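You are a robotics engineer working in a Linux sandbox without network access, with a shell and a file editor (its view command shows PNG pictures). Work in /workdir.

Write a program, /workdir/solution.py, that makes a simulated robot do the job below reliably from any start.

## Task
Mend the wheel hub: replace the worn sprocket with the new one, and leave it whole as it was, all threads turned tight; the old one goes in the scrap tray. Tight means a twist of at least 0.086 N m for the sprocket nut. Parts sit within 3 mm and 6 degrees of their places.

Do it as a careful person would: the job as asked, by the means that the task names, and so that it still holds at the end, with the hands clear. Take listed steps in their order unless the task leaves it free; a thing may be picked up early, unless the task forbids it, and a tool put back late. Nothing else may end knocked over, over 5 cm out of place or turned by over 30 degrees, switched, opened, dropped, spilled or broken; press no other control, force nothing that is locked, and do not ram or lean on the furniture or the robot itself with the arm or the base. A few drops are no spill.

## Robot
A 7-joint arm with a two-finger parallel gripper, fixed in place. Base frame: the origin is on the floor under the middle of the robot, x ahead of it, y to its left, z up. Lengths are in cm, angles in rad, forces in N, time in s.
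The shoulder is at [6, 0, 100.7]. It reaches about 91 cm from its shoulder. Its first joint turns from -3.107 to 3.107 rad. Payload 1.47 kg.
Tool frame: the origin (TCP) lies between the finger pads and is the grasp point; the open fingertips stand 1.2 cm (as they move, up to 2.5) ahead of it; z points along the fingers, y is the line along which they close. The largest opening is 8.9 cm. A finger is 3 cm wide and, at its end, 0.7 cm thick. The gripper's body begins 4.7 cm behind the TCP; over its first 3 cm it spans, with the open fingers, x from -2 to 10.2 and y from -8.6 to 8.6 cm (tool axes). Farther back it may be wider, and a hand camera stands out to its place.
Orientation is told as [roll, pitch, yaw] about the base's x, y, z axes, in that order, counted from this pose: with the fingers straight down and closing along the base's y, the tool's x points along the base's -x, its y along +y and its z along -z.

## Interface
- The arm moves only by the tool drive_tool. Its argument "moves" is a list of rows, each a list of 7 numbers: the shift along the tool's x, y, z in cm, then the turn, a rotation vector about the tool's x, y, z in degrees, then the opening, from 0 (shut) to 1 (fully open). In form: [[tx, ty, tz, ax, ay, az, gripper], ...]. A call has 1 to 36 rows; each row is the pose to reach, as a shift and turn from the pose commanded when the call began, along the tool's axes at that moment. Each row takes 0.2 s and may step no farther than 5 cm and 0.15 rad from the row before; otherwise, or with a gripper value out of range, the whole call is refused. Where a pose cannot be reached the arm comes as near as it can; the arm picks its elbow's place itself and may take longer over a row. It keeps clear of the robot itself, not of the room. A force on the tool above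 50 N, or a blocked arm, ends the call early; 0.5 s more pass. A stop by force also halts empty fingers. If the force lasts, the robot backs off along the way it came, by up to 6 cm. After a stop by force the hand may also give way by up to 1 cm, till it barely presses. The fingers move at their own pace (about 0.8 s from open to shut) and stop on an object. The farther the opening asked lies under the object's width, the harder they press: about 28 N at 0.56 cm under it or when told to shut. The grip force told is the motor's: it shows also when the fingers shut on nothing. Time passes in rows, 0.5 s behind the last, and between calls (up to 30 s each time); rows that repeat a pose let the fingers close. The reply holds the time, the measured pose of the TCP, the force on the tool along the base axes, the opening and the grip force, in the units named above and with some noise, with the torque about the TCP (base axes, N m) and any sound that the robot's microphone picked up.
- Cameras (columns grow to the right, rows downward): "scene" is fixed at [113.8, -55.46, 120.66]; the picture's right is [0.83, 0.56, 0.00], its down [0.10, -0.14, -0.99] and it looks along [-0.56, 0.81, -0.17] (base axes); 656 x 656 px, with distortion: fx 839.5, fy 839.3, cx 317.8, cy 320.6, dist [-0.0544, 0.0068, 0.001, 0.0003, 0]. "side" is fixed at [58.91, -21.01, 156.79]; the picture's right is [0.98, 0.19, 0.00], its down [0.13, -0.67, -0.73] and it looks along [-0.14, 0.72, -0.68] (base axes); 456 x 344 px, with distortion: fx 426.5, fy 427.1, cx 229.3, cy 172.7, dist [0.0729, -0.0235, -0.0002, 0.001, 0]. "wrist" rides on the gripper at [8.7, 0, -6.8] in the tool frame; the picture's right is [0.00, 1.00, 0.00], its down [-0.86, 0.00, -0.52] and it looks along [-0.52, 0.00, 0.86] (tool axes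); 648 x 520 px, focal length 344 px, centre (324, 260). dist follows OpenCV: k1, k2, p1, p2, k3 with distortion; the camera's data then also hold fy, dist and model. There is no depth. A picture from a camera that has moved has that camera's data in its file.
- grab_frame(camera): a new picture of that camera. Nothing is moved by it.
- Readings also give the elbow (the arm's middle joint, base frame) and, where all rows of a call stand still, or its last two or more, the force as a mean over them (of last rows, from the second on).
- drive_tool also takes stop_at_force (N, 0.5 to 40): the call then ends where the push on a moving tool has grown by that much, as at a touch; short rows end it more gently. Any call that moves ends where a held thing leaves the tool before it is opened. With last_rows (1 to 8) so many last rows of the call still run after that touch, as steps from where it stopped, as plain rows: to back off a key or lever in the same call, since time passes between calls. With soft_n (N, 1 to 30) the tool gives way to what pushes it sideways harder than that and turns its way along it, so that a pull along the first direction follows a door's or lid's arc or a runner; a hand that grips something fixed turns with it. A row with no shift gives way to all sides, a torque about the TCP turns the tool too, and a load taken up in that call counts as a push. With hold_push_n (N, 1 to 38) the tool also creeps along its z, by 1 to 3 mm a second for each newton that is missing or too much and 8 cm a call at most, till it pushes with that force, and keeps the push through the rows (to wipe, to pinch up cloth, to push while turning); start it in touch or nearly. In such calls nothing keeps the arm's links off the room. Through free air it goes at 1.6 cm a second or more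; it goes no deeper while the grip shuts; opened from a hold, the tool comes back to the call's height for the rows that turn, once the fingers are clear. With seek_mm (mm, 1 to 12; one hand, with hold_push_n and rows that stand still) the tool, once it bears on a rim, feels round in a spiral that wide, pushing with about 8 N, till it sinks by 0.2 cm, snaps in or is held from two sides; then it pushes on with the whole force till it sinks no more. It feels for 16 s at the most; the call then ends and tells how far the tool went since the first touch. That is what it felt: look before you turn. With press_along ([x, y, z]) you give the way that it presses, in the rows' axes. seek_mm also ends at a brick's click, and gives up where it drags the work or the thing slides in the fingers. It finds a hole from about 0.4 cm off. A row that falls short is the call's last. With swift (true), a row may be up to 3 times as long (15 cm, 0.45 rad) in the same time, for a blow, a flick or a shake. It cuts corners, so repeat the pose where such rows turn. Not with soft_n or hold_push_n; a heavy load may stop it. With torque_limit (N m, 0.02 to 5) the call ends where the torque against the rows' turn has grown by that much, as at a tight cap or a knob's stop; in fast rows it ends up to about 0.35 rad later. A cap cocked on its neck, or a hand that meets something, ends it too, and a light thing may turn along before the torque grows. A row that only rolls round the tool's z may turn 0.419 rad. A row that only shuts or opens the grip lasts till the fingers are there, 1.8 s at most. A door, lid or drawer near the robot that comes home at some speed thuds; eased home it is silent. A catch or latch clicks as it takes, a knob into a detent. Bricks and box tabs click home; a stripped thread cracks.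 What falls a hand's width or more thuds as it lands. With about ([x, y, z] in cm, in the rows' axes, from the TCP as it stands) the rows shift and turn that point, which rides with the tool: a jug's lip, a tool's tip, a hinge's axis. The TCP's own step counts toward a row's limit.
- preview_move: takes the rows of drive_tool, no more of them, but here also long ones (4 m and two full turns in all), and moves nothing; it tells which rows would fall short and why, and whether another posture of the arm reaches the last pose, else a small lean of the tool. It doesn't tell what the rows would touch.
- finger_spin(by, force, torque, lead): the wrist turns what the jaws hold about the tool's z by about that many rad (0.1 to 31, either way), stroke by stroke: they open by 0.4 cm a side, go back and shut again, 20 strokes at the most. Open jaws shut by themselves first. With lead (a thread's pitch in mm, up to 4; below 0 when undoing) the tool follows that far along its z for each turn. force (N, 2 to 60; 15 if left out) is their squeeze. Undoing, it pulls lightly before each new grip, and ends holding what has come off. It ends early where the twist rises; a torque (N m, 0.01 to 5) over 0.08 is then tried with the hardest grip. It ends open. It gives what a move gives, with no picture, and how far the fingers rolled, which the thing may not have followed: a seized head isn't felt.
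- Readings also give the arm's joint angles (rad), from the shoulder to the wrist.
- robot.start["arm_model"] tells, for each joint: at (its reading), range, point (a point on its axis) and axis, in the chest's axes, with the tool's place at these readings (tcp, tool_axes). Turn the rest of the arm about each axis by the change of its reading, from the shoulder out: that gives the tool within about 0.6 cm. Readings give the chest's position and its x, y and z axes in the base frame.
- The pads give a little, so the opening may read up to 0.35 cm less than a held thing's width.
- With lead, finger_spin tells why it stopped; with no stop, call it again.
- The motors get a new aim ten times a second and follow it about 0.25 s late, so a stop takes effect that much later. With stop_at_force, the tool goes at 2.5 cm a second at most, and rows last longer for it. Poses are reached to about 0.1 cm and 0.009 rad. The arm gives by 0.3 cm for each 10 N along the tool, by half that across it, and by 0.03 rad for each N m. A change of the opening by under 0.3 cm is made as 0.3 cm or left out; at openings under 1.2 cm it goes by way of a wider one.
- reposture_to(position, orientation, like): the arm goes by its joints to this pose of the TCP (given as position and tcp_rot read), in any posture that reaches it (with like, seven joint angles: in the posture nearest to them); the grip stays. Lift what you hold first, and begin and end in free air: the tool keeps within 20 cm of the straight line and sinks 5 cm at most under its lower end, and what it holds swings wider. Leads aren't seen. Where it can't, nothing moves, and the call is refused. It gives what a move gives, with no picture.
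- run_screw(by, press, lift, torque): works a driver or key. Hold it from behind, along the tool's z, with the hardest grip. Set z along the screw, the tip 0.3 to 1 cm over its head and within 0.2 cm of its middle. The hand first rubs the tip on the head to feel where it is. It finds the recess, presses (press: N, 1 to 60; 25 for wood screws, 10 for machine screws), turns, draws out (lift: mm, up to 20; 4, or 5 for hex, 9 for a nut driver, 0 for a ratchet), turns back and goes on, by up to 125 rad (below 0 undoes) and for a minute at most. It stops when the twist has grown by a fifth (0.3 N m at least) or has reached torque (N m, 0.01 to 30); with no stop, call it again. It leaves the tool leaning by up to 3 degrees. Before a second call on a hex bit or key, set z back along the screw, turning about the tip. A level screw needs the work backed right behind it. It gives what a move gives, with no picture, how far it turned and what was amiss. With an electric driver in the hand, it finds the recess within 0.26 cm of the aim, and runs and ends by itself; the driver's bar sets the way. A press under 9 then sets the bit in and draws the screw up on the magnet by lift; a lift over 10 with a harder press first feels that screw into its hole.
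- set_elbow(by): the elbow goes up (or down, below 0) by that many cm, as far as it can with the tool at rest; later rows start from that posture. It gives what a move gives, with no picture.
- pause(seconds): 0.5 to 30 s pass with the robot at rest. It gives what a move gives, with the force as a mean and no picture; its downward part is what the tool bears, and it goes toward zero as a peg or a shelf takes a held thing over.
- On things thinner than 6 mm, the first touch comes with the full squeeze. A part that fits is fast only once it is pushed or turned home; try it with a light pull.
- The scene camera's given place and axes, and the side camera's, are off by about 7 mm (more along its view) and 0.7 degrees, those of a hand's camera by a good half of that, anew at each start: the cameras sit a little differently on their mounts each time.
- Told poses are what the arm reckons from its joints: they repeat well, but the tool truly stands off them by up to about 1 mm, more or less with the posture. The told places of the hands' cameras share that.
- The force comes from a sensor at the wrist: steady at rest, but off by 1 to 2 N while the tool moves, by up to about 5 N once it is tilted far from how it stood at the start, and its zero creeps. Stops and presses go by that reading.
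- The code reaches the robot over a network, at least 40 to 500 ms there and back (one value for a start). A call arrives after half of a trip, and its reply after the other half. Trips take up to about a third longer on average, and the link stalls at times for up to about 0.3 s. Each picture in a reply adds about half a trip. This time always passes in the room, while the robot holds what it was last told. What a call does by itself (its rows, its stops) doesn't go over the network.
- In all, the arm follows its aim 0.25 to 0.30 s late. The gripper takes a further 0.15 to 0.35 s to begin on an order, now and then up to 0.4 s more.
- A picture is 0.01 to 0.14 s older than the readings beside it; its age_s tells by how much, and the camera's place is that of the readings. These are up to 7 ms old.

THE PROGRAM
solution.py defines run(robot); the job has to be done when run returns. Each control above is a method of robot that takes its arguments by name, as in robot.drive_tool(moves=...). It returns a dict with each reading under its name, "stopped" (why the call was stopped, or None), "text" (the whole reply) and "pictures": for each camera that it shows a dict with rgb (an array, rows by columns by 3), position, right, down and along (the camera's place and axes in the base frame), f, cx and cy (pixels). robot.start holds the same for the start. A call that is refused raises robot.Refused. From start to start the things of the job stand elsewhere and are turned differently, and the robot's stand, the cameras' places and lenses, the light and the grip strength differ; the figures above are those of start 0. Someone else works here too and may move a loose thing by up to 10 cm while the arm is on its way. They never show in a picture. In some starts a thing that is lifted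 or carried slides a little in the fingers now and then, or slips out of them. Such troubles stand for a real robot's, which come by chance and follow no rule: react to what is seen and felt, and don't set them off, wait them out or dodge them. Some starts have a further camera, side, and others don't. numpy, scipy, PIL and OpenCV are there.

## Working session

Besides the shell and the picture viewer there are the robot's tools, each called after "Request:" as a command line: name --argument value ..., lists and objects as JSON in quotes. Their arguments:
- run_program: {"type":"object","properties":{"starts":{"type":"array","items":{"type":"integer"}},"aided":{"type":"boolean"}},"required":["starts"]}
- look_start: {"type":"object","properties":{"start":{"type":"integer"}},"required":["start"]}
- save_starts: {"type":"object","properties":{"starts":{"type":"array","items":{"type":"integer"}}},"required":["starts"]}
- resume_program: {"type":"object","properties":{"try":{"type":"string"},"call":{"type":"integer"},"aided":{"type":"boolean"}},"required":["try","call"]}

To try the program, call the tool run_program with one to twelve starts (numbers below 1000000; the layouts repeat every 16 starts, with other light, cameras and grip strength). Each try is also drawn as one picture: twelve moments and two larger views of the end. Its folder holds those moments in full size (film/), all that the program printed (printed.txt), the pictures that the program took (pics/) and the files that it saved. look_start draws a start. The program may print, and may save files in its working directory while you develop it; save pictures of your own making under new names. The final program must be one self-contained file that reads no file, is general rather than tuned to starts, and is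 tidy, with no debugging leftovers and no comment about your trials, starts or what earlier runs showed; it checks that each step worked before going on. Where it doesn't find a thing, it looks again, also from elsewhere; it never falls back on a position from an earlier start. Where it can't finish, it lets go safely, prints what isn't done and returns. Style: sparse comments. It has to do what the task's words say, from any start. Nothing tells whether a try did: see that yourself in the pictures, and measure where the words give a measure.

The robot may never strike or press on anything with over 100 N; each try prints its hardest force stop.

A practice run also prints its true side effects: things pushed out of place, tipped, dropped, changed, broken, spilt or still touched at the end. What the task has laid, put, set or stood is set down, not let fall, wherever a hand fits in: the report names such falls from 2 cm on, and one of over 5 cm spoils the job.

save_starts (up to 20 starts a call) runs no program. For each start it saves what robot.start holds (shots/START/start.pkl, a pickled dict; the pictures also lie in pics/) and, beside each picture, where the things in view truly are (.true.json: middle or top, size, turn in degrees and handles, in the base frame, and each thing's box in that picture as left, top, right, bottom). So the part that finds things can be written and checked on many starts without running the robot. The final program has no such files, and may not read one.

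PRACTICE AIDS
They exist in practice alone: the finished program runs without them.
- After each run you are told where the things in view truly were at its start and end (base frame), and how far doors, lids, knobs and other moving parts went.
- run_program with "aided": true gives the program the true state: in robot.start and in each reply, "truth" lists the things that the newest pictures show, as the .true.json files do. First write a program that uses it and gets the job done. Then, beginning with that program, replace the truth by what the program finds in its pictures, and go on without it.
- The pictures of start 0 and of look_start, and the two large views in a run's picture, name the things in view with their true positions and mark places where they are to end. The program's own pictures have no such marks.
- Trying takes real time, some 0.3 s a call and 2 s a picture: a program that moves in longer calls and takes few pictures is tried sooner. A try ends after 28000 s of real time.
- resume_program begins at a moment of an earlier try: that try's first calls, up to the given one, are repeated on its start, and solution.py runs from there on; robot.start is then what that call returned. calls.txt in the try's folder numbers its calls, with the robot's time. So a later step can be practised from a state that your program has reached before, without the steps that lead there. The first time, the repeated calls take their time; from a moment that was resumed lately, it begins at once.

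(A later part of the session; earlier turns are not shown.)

View /workdir/pics/a.png

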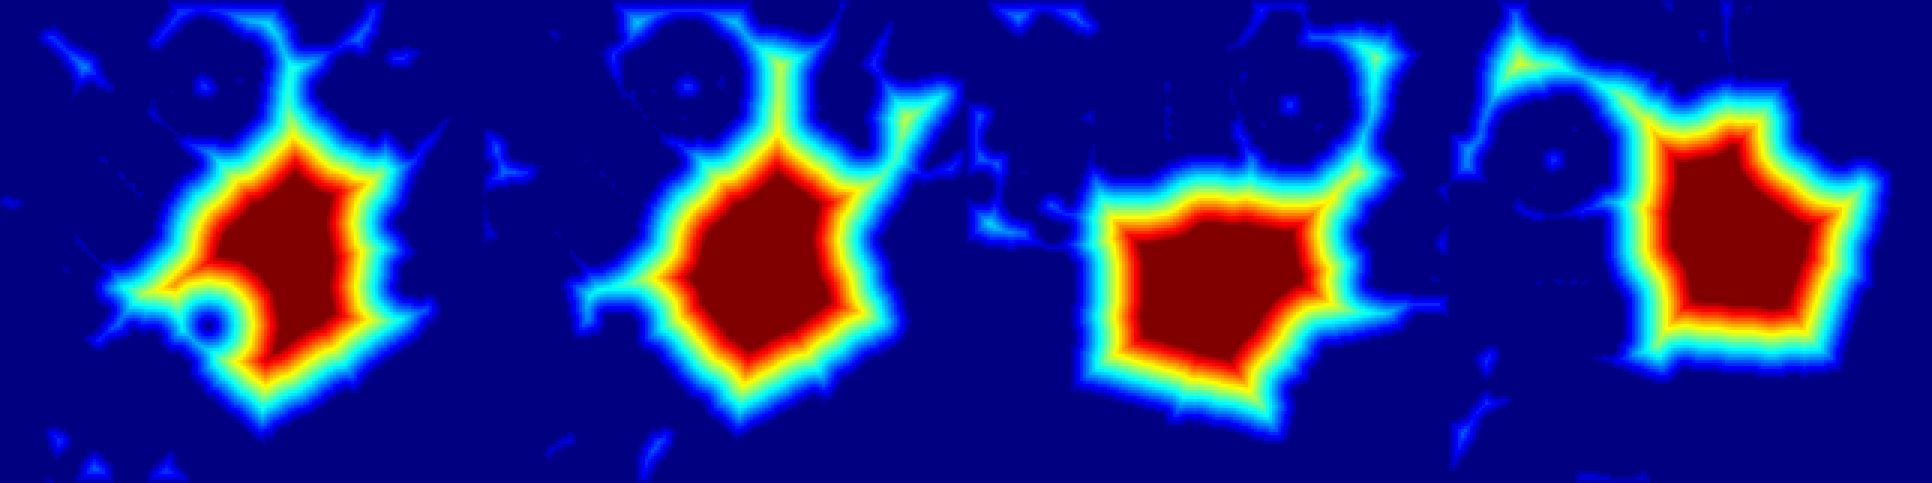

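View /workdir/pics/b.png

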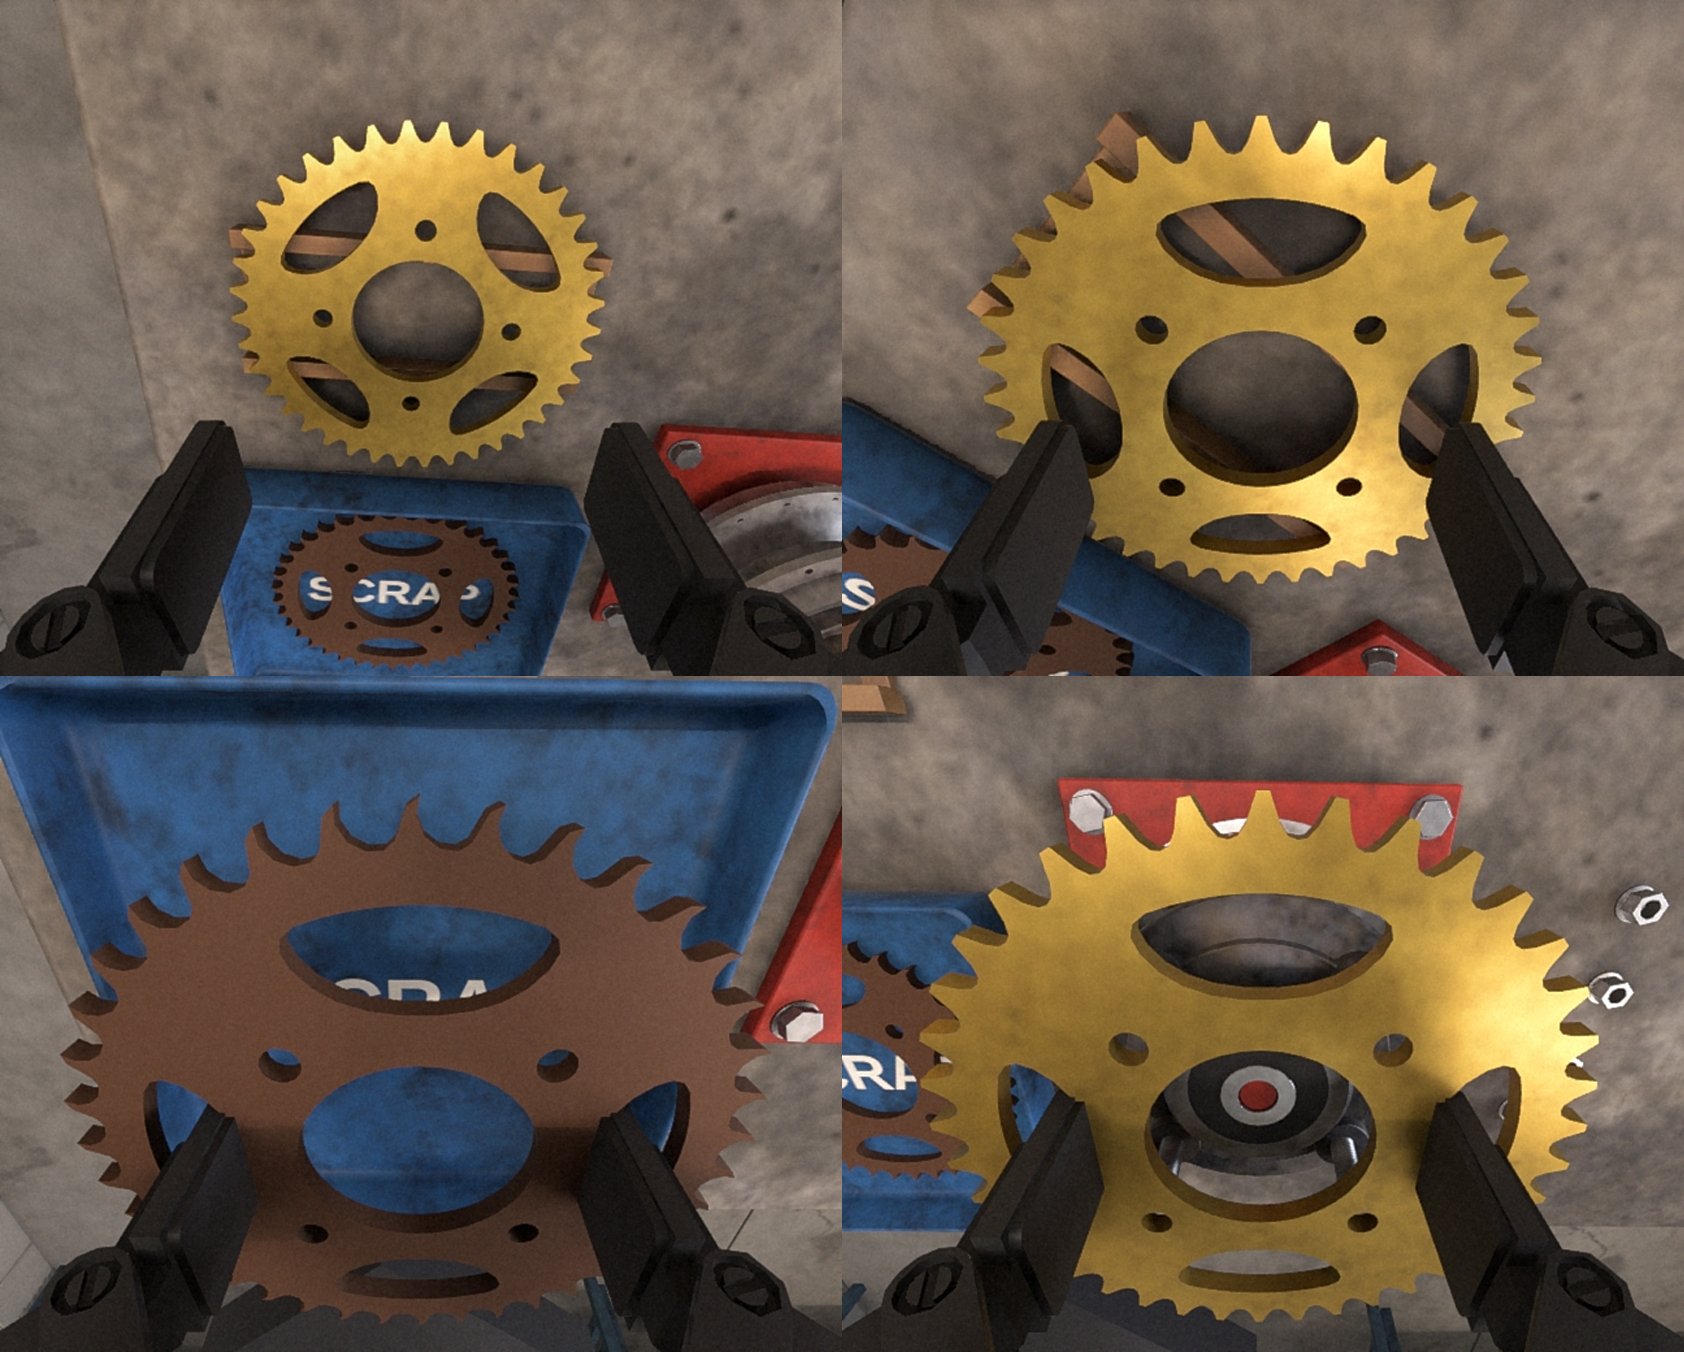

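```bash
cd /workdir; ls; ls dev; cat dev/build.sh; cat dev/p1_vision.py
```

```text
dev
pics
runs
shots
solution.py
start0
base.py
build.sh
final.py
harness.py
lib.py
mont.py
p1_vision.py
p2_nuts.py
p3_scene.py
p4_arm.py
p5_job.py
rect.py
shots.py
show.sh
t_bench.py
t_cal.py
t_cal2.py
t_cal3.py
t_find.py
t_nut.py
t_shape.py
t_x.py
#!/bin/bash
cd /workdir
cat dev/p1_vision.py dev/p2_nuts.py dev/p3_scene.py dev/p4_arm.py dev/p5_job.py > dev/final.py
if [ "$1" = final ]; then cp dev/final.py solution.py; else cat dev/final.py dev/harness.py $1 > solution.py; fi
python3 -c "import ast;ast.parse(open('solution.py').read())" && wc -l dev/final.py
"""Replace the worn sprocket on a wheel hub: nuts off, sprockets swapped, nuts on and tight."""
from itertools import combinations

import cv2
import numpy as np
from scipy.optimize import least_squares
from scipy.spatial.transform import Rotation

# Part sizes in cm. A sprocket's frame lies in the middle of its top face, its windows on the axes.
THICK, BORE, ROOT, TIP, WEB = 0.6, 2.88, 7.0, 7.9, 8.25
HUB_HEIGHT, STUD_CIRCLE, STUD, PITCH = 9.8, 4.1, 0.9, 0.125
RACK_HEIGHT = 1.2
NUT_HEIGHT, NUT_HOLE, NUT_FLATS = 1.0, 0.4, 1.3
TRAY_SIZE, TRAY_RIM, TRAY_FLOOR = 20.0, 3.0, 0.4

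# The hand: shut fingertips stand FINGERTIP ahead of the TCP, which is NUT_GRASP above a held nut's top.
FINGERTIP, NUT_GRASP = 2.43, 1.8
OPEN, AROUND_NUT, ON_SPROCKET, SHUT = 1.0, 0.3, 0.8, 0.0
SNUG, TIGHT = 0.11, 0.15
SHOULDER, ARM_LENGTH, WRIST_BACK, WRIST_ASIDE = np.array([6.0, 0.0, 100.7]), 63.9, 24.7, 7.6
REST = np.diag([-1.0, 1.0, -1.0])
UP = np.array([0.0, 0.0, 1.0])


class Stuck(Exception):
    pass


class Slipped(Exception):
    pass


def turn(vector):
    return Rotation.from_rotvec(vector).as_matrix()


def wrap(angle, period=2 * np.pi):
    return (angle + period / 2) % period - period / 2


def heading(angle):
    return np.stack([np.cos(angle), np.sin(angle), np.zeros_like(angle)], -1)


def ramp(x, low, high):
    return np.clip((x - low) / (high - low), 0, 1)


class Pose:
    def __init__(self, p, R):
        self.p, self.R = np.array(p, float), np.array(R, float)

    def __mul__(self, other):
        return Pose(self.apply(other.p), self.R @ other.R)

    def apply(self, points):
        return np.asarray(points) @ self.R.T + self.p

    def inverse(self):
        return Pose(-self.p @ self.R, self.R.T)

    def nudged(self, step):
        return self * Pose(step[:3], turn(step[3:6]))

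    @property
    def yaw(self):
        return np.arctan2(self.R[1, 0], self.R[0, 0])

    @property
    def tilt(self):
        return np.arccos(min(1.0, abs(self.R[2, 2])))


def level(p, yaw):
    return Pose(p, turn(yaw * UP))


class View:
    """A picture with its camera. Colours are log ratios against the surroundings' cast."""

    def __init__(self, picture, mount=np.zeros(6), cast=None):
        axes = np.array([picture[k] for k in ("right", "down", "along")], float).T
        self.told = Pose(picture["position"], Rotation.from_matrix(axes).as_matrix())
        self.camera = self.told.nudged(mount)
        self.focal = np.array([picture["f"], picture.get("fy", picture["f"])])
        self.centre = np.array([picture["cx"], picture["cy"]]) - 0.5
        self.dist = picture.get("dist", np.zeros(5))
        self.rgb = np.asarray(picture["rgb"], np.float32)
        logs = np.log(cv2.GaussianBlur(self.rgb, (0, 0), 0.7) + 8)
        chroma = logs[..., :2] - logs[..., 1:]
        self.cast = np.median(chroma.reshape(-1, 2), 0) if cast is None else cast
        self.chroma = chroma - self.cast

    def project(self, points, camera=None):
        q = (camera or self.camera).inverse().apply(points)
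        depth = np.maximum(q[..., 2], 1e-3)
        x, y = np.clip(q[..., 0] / depth, -2, 2), np.clip(q[..., 1] / depth, -2, 2)
        k1, k2, p1, p2, k3 = self.dist
        r = np.minimum(x * x + y * y, 1.0)
        gain = 1 + r * (k1 + r * (k2 + r * k3))
        bent = [x * gain + 2 * p1 * x * y + p2 * (r + 2 * x * x), y * gain + p1 * (r + 2 * y * y) + 2 * p2 * x * y]
        return np.stack(bent, -1) * self.focal + self.centre

    def sees(self, uv, margin=0):
        return np.all((uv >= margin) & (uv <= np.array(self.rgb.shape[1::-1]) - 1 - margin), -1)

    def paint(self, name):
        u, w = self.chroma[..., 0], self.chroma[..., 1]
        if name == "worn":
            return ramp(u, 0.07, 0.15) * ramp(u, 0.6, 0.45) * ramp(w - u, 0.12, 0.02) * ramp(w, -0.06, 0.02)
        if name == "new":
            return ramp(w, 0.14, 0.26) * ramp(w - u, 0.06, 0.16)
        if name == "red":
            return ramp(u - w, 0.35, 0.5)
        return ramp(-u - w, 0.25, 0.45)

    def plan(self, image, frame, half, scale):
        """The image laid onto the frame's xy plane, with the mask of what the camera sees of it."""
        steps = np.arange(-round(half * scale), round(half * scale) + 1) / scale
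        x, y = np.meshgrid(steps, steps)
        uv = self.project(frame.apply(np.stack([x, y, 0 * x], -1)))
        return sample(image, uv), self.sees(uv)


def sample(image, uv):
    uv = uv.astype(np.float32)
    return cv2.remap(np.asarray(image, np.float32), uv[..., 0], uv[..., 1], cv2.INTER_LINEAR, borderMode=cv2.BORDER_REPLICATE)


def correlate(image, kernel):
    return cv2.filter2D(np.asarray(image, np.float32), -1, np.asarray(kernel, np.float32), borderType=cv2.BORDER_CONSTANT)


def peak(score, frame, scale):
    row, column = np.unravel_index(np.argmax(score), score.shape)
    return frame.apply((np.array([column, row, 0]) - np.array([1, 1, 0]) * (len(score) // 2)) / scale)


def disc_grid(radius, scale):
    steps = np.arange(-int(radius * scale), int(radius * scale) + 1) / scale
    return np.meshgrid(steps, steps)


def window_outline(t):
    radial = 5.29 + np.cos(t) - 0.08 * np.cos(2 * t) + 0.1 * np.cos(3 * t)
    sideways = 2.68 * np.sin(t) + 0.1 * np.sin(2 * t) + 0.19 * np.sin(3 * t)
    return np.stack([radial, sideways, 0 * t], -1)


def sprocket_edges(bare):
    """Points on the rims of the openings, with normals that point into them."""
    t = (np.arange(32) + 0.5) * np.pi / 16
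    rim = window_outline(t)
    inward = np.cross(UP, window_outline(t + 1e-3) - rim)
    inward /= np.linalg.norm(inward, axis=1, keepdims=True)
    points, normals = [], []
    for k in range(4):
        quarter = turn(k * np.pi / 2 * UP)
        points.append(rim @ quarter.T)
        normals.append(inward @ quarter.T)
    if bare:
        ring = heading(np.arange(48) * np.pi / 24)
        points.append(BORE * ring)
        normals.append(-ring)
    return np.vstack(points), np.vstack(normals)


def match_sprocket(view, name, frame, half, scale=3.0, turns=12):
    """Best score and pose of a sprocket that lies in the frame's plane."""
    paint, seen = view.plan(cv2.GaussianBlur(view.paint(name), (0, 0), 1.0), frame, half, scale)
    paint = paint * seen
    x, y = disc_grid(10, scale)
    radius, best = np.hypot(x, y), (-1.0, None)
    for yaw in np.arange(turns) * np.pi / 2 / turns:
        off = wrap(np.arctan2(y, x) - yaw, np.pi / 2)
        window = ((radius * np.cos(off) - 5.2) / 1.05) ** 2 + (radius * np.sin(off) / 2.4) ** 2 < 1
        solid = (radius > BORE) & (radius < ROOT) & ~window
        around = (radius > TIP + 0.2) & (radius < 10)
        kernel = solid / solid.sum() - sum(m / m.sum() for m in (window, radius < BORE - 0.3, around)) / 3
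        score = correlate(paint, kernel)
        if score.max() > best[0]:
            best = (float(score.max()), Pose(peak(score, frame, scale), frame.R @ turn(yaw * UP)))
    return best


def trace_edges(view, pose, bare, reach):
    """Model points on the sprocket's silhouette, and where the picture has them along their normals."""
    points, normals = sprocket_edges(bare)
    eye = pose.inverse().apply(view.camera.p)
    wall_shows = np.sum(normals * (eye - points), 1) > 0
    points = points - THICK * np.outer(wall_shows, UP)
    uv = view.project(pose.apply(points))
    tangent = view.project(pose.apply(points + 0.01 * np.cross(UP, normals))) - uv
    across = tangent[:, ::-1] * [1, -1] / np.linalg.norm(tangent, axis=1, keepdims=True)
    outward = view.project(pose.apply(points + 0.01 * normals)) - uv
    across *= np.sign(np.sum(across * outward, 1))[:, None]
    pixels = max(2.5, reach * view.focal[0] / np.linalg.norm(eye))
    steps = np.arange(-int(2 * pixels) - 8, int(2 * pixels) + 9) / 2
    lines = uv[:, None] + steps[:, None] * across[:, None]
    chroma = sample(view.chroma, lines)
    own = np.median(sample(view.chroma, view.project(pose.apply(solid_spots()))[None])[0], 0)
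    unlike = np.minimum(np.linalg.norm(chroma - own, axis=2) / np.linalg.norm(own), 1.0)
    rise = np.zeros_like(unlike)
    rise[:, 4:-4] = (unlike[:, 8:] + unlike[:, 6:-2] - unlike[:, 2:-6] - unlike[:, :-8]) / 2
    rise[:, np.abs(steps) > pixels] = 0
    rough = np.argmax(rise, 1)
    colours = sample(view.rgb, lines)
    slope = np.zeros_like(unlike)
    slope[:, 1:-1] = np.linalg.norm(colours[:, 2:] - colours[:, :-2], axis=2)
    near = np.abs(np.arange(len(steps)) - rough[:, None]) <= 3
    crest = np.argmax(slope * near, 1)
    weight = slope ** 2 * (np.abs(np.arange(len(steps)) - crest[:, None]) <= 2) + 1e-9
    found = uv + across * (weight @ steps / weight.sum(1))[:, None]
    good = (rise.max(1) > 0.3) & view.sees(uv, 6)
    return points[good], found[good], across[good]


def solid_spots():
    angles = np.arange(24) * np.pi / 12
    return np.vstack([6.65 * heading(angles), 5.6 * heading(np.pi / 4 + np.arange(4) * np.pi / 2)])


def edge_errors(view, pose, edges, camera=None):
    points, found, across = edges
    return np.sum((view.project(pose.apply(points), camera) - found) * across, 1)


def fit_sprocket(view, pose, bare, reach=0.7, firm=(0, 0, 0, 1, 1, 0)):
    """The pose that fits the edges, and the share of them that agree. firm holds axes near the guess."""
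    guess, step, share = pose, np.zeros(6), 0.0
    for span, softness in ((reach, 2.0), (reach * 0.6, 1.0), (0.25, 0.6), (0.12, 0.4)):
        edges = trace_edges(view, pose, bare, span)
        if len(edges[0]) < 20:
            return pose, 0.0
        step = least_squares(lambda s: np.r_[robust(edge_errors(view, guess.nudged(s), edges), softness), s * firm],
                             step, x_scale=[1, 1, 1, 0.1, 0.1, 0.1]).x
        pose = guess.nudged(step)
        share = np.sum(np.abs(edge_errors(view, pose, edges)) < 0.8) / len(sprocket_edges(bare)[0])
    return pose, share


def robust(errors, softness):
    return np.sign(errors) * softness * np.sqrt(np.log1p((errors / softness) ** 2))


def calibrate(views, poses):
    """The hand camera's mounting error and the hub's pose, from views of the sprocket on it."""
    edges = [trace_edges(view, pose, False, 0.12) for view, pose in zip(views, poses)]

    def errors(x, softness):
        hub = poses[0].nudged(x[6:])
        misses = [edge_errors(v, hub, e, v.told.nudged(x[:6])) for v, e in zip(views, edges)]
        return np.r_[robust(np.concatenate(misses), softness), x[:3] * 3, x[3:6] * 150, hub.R[:2, 2] * 1000]

    x = np.zeros(12)
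    for softness in (20.0, 2.0, 0.7):
        x = least_squares(errors, x, args=(softness,), x_scale=[1, 1, 1, 0.05, 0.05, 0.05] * 2).x
    return x[:6], poses[0].nudged(x[6:]), float(np.median(np.abs(errors(x, 100.0))))


def camera_offset(pictures, tools):
    """By how much the hand camera's told places stand off the tool's readings, along the base axes."""
    axes = np.vstack([np.c_[tool.R, np.eye(3)] for tool in tools])
    spans = np.concatenate([picture["position"] - tool.p for picture, tool in zip(pictures, tools)])
    return np.linalg.lstsq(axes, spans, rcond=None)[0][3:]
```

```bash
cd /workdir; cat dev/p2_nuts.py dev/p3_scene.py dev/p4_arm.py
```

```text
def nut_kernels(scale):
    """Edge templates for a nut's top face: the dark hole, and the hexagon at six turns."""
    x, y = disc_grid(1.0, scale)
    spot = x + 1j * y
    hole = np.exp(-((np.abs(spot) - NUT_HOLE) / 0.05) ** 2)
    hexagons = []
    for yaw in np.arange(6) * np.pi / 18:
        normal = np.exp(1j * (np.angle(spot) - wrap(np.angle(spot) - yaw, np.pi / 3)))
        flat = np.exp(-(((spot / normal).real - NUT_FLATS / 2) / 0.05) ** 2)
        hexagons.append(flat / flat.sum() * normal ** 2)
    return hole / hole.sum() * np.exp(1j * np.angle(spot)), hexagons


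def match_nuts(view, frame, half, scale=24.0, least=0.25):
    """Nuts whose top faces lie in the frame's plane, as (score, middle, direction of a flat), best first."""
    grey, seen = view.plan(np.log(view.rgb.mean(2) + 12), frame, half + 1, scale)
    grey = cv2.GaussianBlur(grey, (0, 0), 0.8)
    slope = cv2.Sobel(grey, -1, 1, 0) + 1j * cv2.Sobel(grey, -1, 0, 1)
    strength = seen * np.abs(slope) ** 2 / (np.abs(slope) ** 2 + 0.3 ** 2)
    direction = np.exp(1j * np.angle(slope))

    def agree(field, kernel):
        return correlate(field.real, kernel.real) + correlate(field.imag, kernel.imag)

    hole, hexagons = nut_kernels(scale)
    ring = np.maximum(agree(strength * direction, hole), 0)
    flats = np.array([agree(strength * direction ** 2, kernel) for kernel in hexagons])
    score = np.sqrt(ring * np.maximum(flats.max(0), 0))
    border = int(scale)
    score[:border] = score[-border:] = score[:, :border] = score[:, -border:] = 0
    nuts = []
    while score.max() > least and len(nuts) < 12:
        row, column = np.unravel_index(np.argmax(score), score.shape)
        patch = np.maximum(score[row - 2:row + 3, column - 2:column + 3] - 0.7 * score.max(), 0)
        shift = np.array([patch.sum(0) @ np.arange(-2, 3), patch.sum(1) @ np.arange(-2, 3), 0]) / patch.sum() / scale
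        yaw = np.angle(flats[:, row, column] @ np.exp(1j * np.arange(6) * np.pi / 3)) / 6
        nuts.append((float(score.max()), peak(score, frame, scale) + frame.R @ shift, frame.yaw + yaw))
        cv2.circle(score, (int(column), int(row)), int(1.2 * scale), 0, -1)
    return nuts


def match_tray(view, frame, half, hidden=0.0, scale=4.0):
    """Score and pose of the tray whose rim lies in the frame's plane. hidden marks pixels that tell nothing."""
    evidence, seen = view.plan((2 * view.paint("blue") - 1) * (1 - hidden), frame, half + 15, scale)
    evidence *= seen
    x, y = disc_grid(17, scale)
    pull = 1e-3 * np.hypot(*disc_grid(half + 15, scale))
    best = (-1.0, None)
    for yaw in np.radians(np.arange(-45, 45, 3)):
        spot = (x + 1j * y) * np.exp(-1j * yaw)
        out = np.maximum(np.abs(spot.real), np.abs(spot.imag)) - TRAY_SIZE / 2
        kernel = ((out < 0) - 1.0 * ((out > 0) & (out < 2))) / (TRAY_SIZE * scale) ** 2
        score = correlate(evidence, kernel) - pull
        if score.max() > best[0]:
            best = (float(score.max()), Pose(peak(score, frame, scale), frame.R @ turn(yaw * UP)))
    return best


def bare_bench(views, frame, half, hidden, scale=2.0):
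    """Distance to the nearest spot that isn't bare bench. Bare bench is grey, and its grain agrees between views."""
    def smooth(image, cm):
        return cv2.GaussianBlur(image, (0, 0), cm * scale)

    layers = []
    for view in views:
        grey, seen = view.plan(cv2.GaussianBlur(np.log(view.rgb.mean(2) + 8), (0, 0), 1.5), frame, half, scale)
        tint, _ = view.plan(np.linalg.norm(view.chroma, axis=2), frame, half, scale)
        grain = np.clip(grey - smooth(grey, 1.0), -0.06, 0.06) * seen
        layers.append((view.camera.p, grain, seen & (smooth(tint, 0.5) < 0.2)))
    agreement = 1.0 * (np.hypot(*disc_grid(half, scale)) < hidden)
    for (here, a, plain_a), (there, b, plain_b) in combinations(layers, 2):
        if np.linalg.norm(here - there) > 5:
            match = smooth(a * b, 1.5) / np.sqrt(smooth(a * a, 1.5) * smooth(b * b, 1.5) + 1e-10)
            agreement = np.maximum(agreement, match * plain_a * plain_b)
    return cv2.distanceTransform(np.pad(agreement > 0.7, 1).astype(np.uint8), cv2.DIST_L2, 5)[1:-1, 1:-1] / scale


def azimuth(point):
    return np.arctan2(point[1] - SHOULDER[1], point[0] - SHOULDER[0])


def apart(a, b):
    return float(np.hypot(a[0] - b[0], a[1] - b[1]))


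def at_height(point, z):
    return np.array([point[0], point[1], z])


def downward(point, facing=None, pitch=0.0):
    """The tool with its fingers down and its camera toward facing, by default away from the robot."""
    facing = azimuth(point) if facing is None else facing
    return Pose(point, turn((facing + np.pi) * UP) @ turn([0, pitch, 0]) @ REST)


def wrist_roll(pose):
    return wrap(pose.yaw - azimuth(pose.p))


def eased(pose, pitch_only=False):
    """The pose, leaned outward as far as the arm's length asks for."""
    outward = heading(azimuth(pose.p))
    axis = np.cross(outward, UP)
    if pitch_only:
        axis = pose.R[:, 1] * np.sign(pose.R[:, 1] @ axis)
    for lean in np.arange(0, 0.8, 0.01):
        R = turn(lean * axis) @ pose.R
        aside = outward - (outward @ R[:, 2]) * R[:, 2]
        if np.linalg.norm(pose.p - WRIST_BACK * R[:, 2] - WRIST_ASIDE * aside / np.linalg.norm(aside) - SHOULDER) < ARM_LENGTH:
            break
    return Pose(pose.p, R)


class Arm:
    def __init__(self, robot):
        self.robot = robot
        self.mount, self.camera_offset, self.cast = np.zeros(6), np.zeros(3), None
        self.opening, self.held = OPEN, None
        self.read(robot.start)

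    def read(self, reply):
        self.pose = self.aim = Pose(reply["position"], Rotation.from_euler("xyz", reply["tcp_rot"]).as_matrix() @ REST)
        self.width, self.last_joint = reply["grip_width"], reply["joint angles"][6]
        return reply

    def drive(self, poses, **options):
        steps = [self.aim.inverse() * pose for pose in poses]
        rows = [[*s.p.tolist(), *Rotation.from_matrix(s.R).as_rotvec(degrees=True).tolist(), self.opening] for s in steps]
        reply = self.read(self.robot.drive_tool(moves=rows, **options))
        if not reply["stopped"] and np.linalg.norm(poses[-1].p - self.pose.p) < 0.2:
            miss = self.pose.inverse() * poses[-1]
            self.aim = self.pose.nudged(np.r_[miss.p, Rotation.from_matrix(miss.R).as_rotvec()] * 0.6)
        if self.held and (self.width < 0.9 * self.held - 0.3 or "left the" in (reply["stopped"] or "")):
            self.held = None
            raise Slipped
        return reply

    def move(self, goal, step=3.0, feel=None):
        """Goes straight to the goal, or with feel to a touch of that many newtons. Tells whether it was stopped."""
        start = self.aim
        roll = wrap(wrist_roll(start) + self.last_joint) - self.last_joint
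        swing = wrist_roll(goal) - roll + wrap(azimuth(goal.p) - azimuth(start.p))
        lean = Rotation.from_matrix((turn(swing * UP) @ start.R).T @ goal.R).as_rotvec()
        count = int(max(np.linalg.norm(goal.p - start.p) / step, (abs(swing) + np.linalg.norm(lean)) / 0.13)) + 1
        path = [Pose(start.p + t * (goal.p - start.p), turn(t * swing * UP) @ start.R @ turn(t * lean))
                for t in np.arange(1, count + 1) / count]
        options = {"stop_at_force": feel} if feel else {}
        for part in np.array_split(path, int(max(count / 34, abs(swing) / 2.4)) + 1):
            if self.drive([*part, part[-1]], **options)["stopped"]:
                return True
            if np.linalg.norm(self.pose.p - part[-1].p) > 0.3:
                break
        return False

    def reach(self, goal, within=0.4, step=3.0):
        for _ in range(5):
            if self.move(goal, step):
                raise Stuck("something is in the arm's way")
            miss = self.pose.p - goal.p
            if np.hypot(*miss[:2]) < within and abs(miss[2]) < max(within, 0.1):
                return
        if np.linalg.norm(miss) > 0.4:
            raise Stuck("the arm can't get to where it has to")

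    def shift(self, offset, step=3.0, feel=None):
        return self.move(Pose(self.aim.p + offset, self.aim.R), step, feel)

    def lower(self, z, feel=3.0, step=0.1):
        return self.shift((z - self.aim.p[2]) * UP, step, feel)

    def rise(self, z):
        self.move(eased(Pose(at_height(self.aim.p, max(z, self.aim.p[2])), self.aim.R)))

    def travel(self, goal, over):
        """Up, across at a height of at least over, and down."""
        if apart(self.pose.p, goal.p) > 1 or abs(wrap(self.pose.yaw - goal.yaw)) > 0.2:
            if self.pose.p[2] < over - 0.3:
                self.rise(over)
            if goal.p[2] < over - 0.3:
                self.reach(eased(Pose(at_height(goal.p, over), goal.R)), 1.0)
        self.reach(eased(goal))

    def swing_to(self, goal):
        goal = eased(goal)
        like = [float(azimuth(goal.p)), 0.2, 0.0, 1.5, 0.0, 1.4, float(-wrist_roll(goal))]
        orientation = Rotation.from_matrix(goal.R @ REST).as_euler("xyz").tolist()
        self.read(self.robot.reposture_to(position=goal.p.tolist(), orientation=orientation, like=like))

    def jaws(self, opening):
        self.opening, self.held = opening, None
        self.drive([self.aim] * 7)
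        return self.width

    def grasp(self, opening, least, most):
        if least < self.jaws(opening) < most:
            self.held = self.width
        return self.held is not None

    def press(self, force, seek=None):
        options = {"seek_mm": seek} if seek else {"soft_n": 2}
        self.drive([self.aim] * (3 if seek else 8), hold_push_n=force, **options)

    def spin(self, angle, torque):
        """Turns the nut between the jaws. Tells how far, and why it stopped."""
        self.opening, self.held = AROUND_NUT, None
        reply = self.read(self.robot.finger_spin(by=angle, torque=torque, lead=float(np.sign(angle)) * PITCH * 10))
        return abs(reply.get("fingers rolled", 0.0)), reply["stopped"] or ""

    def picture(self):
        picture = self.robot.grab_frame(camera="wrist")["pictures"]["wrist"]
        return {**picture, "position": picture["position"] - self.camera_offset}

    def look(self):
        return View(self.picture(), self.mount, self.cast)
```

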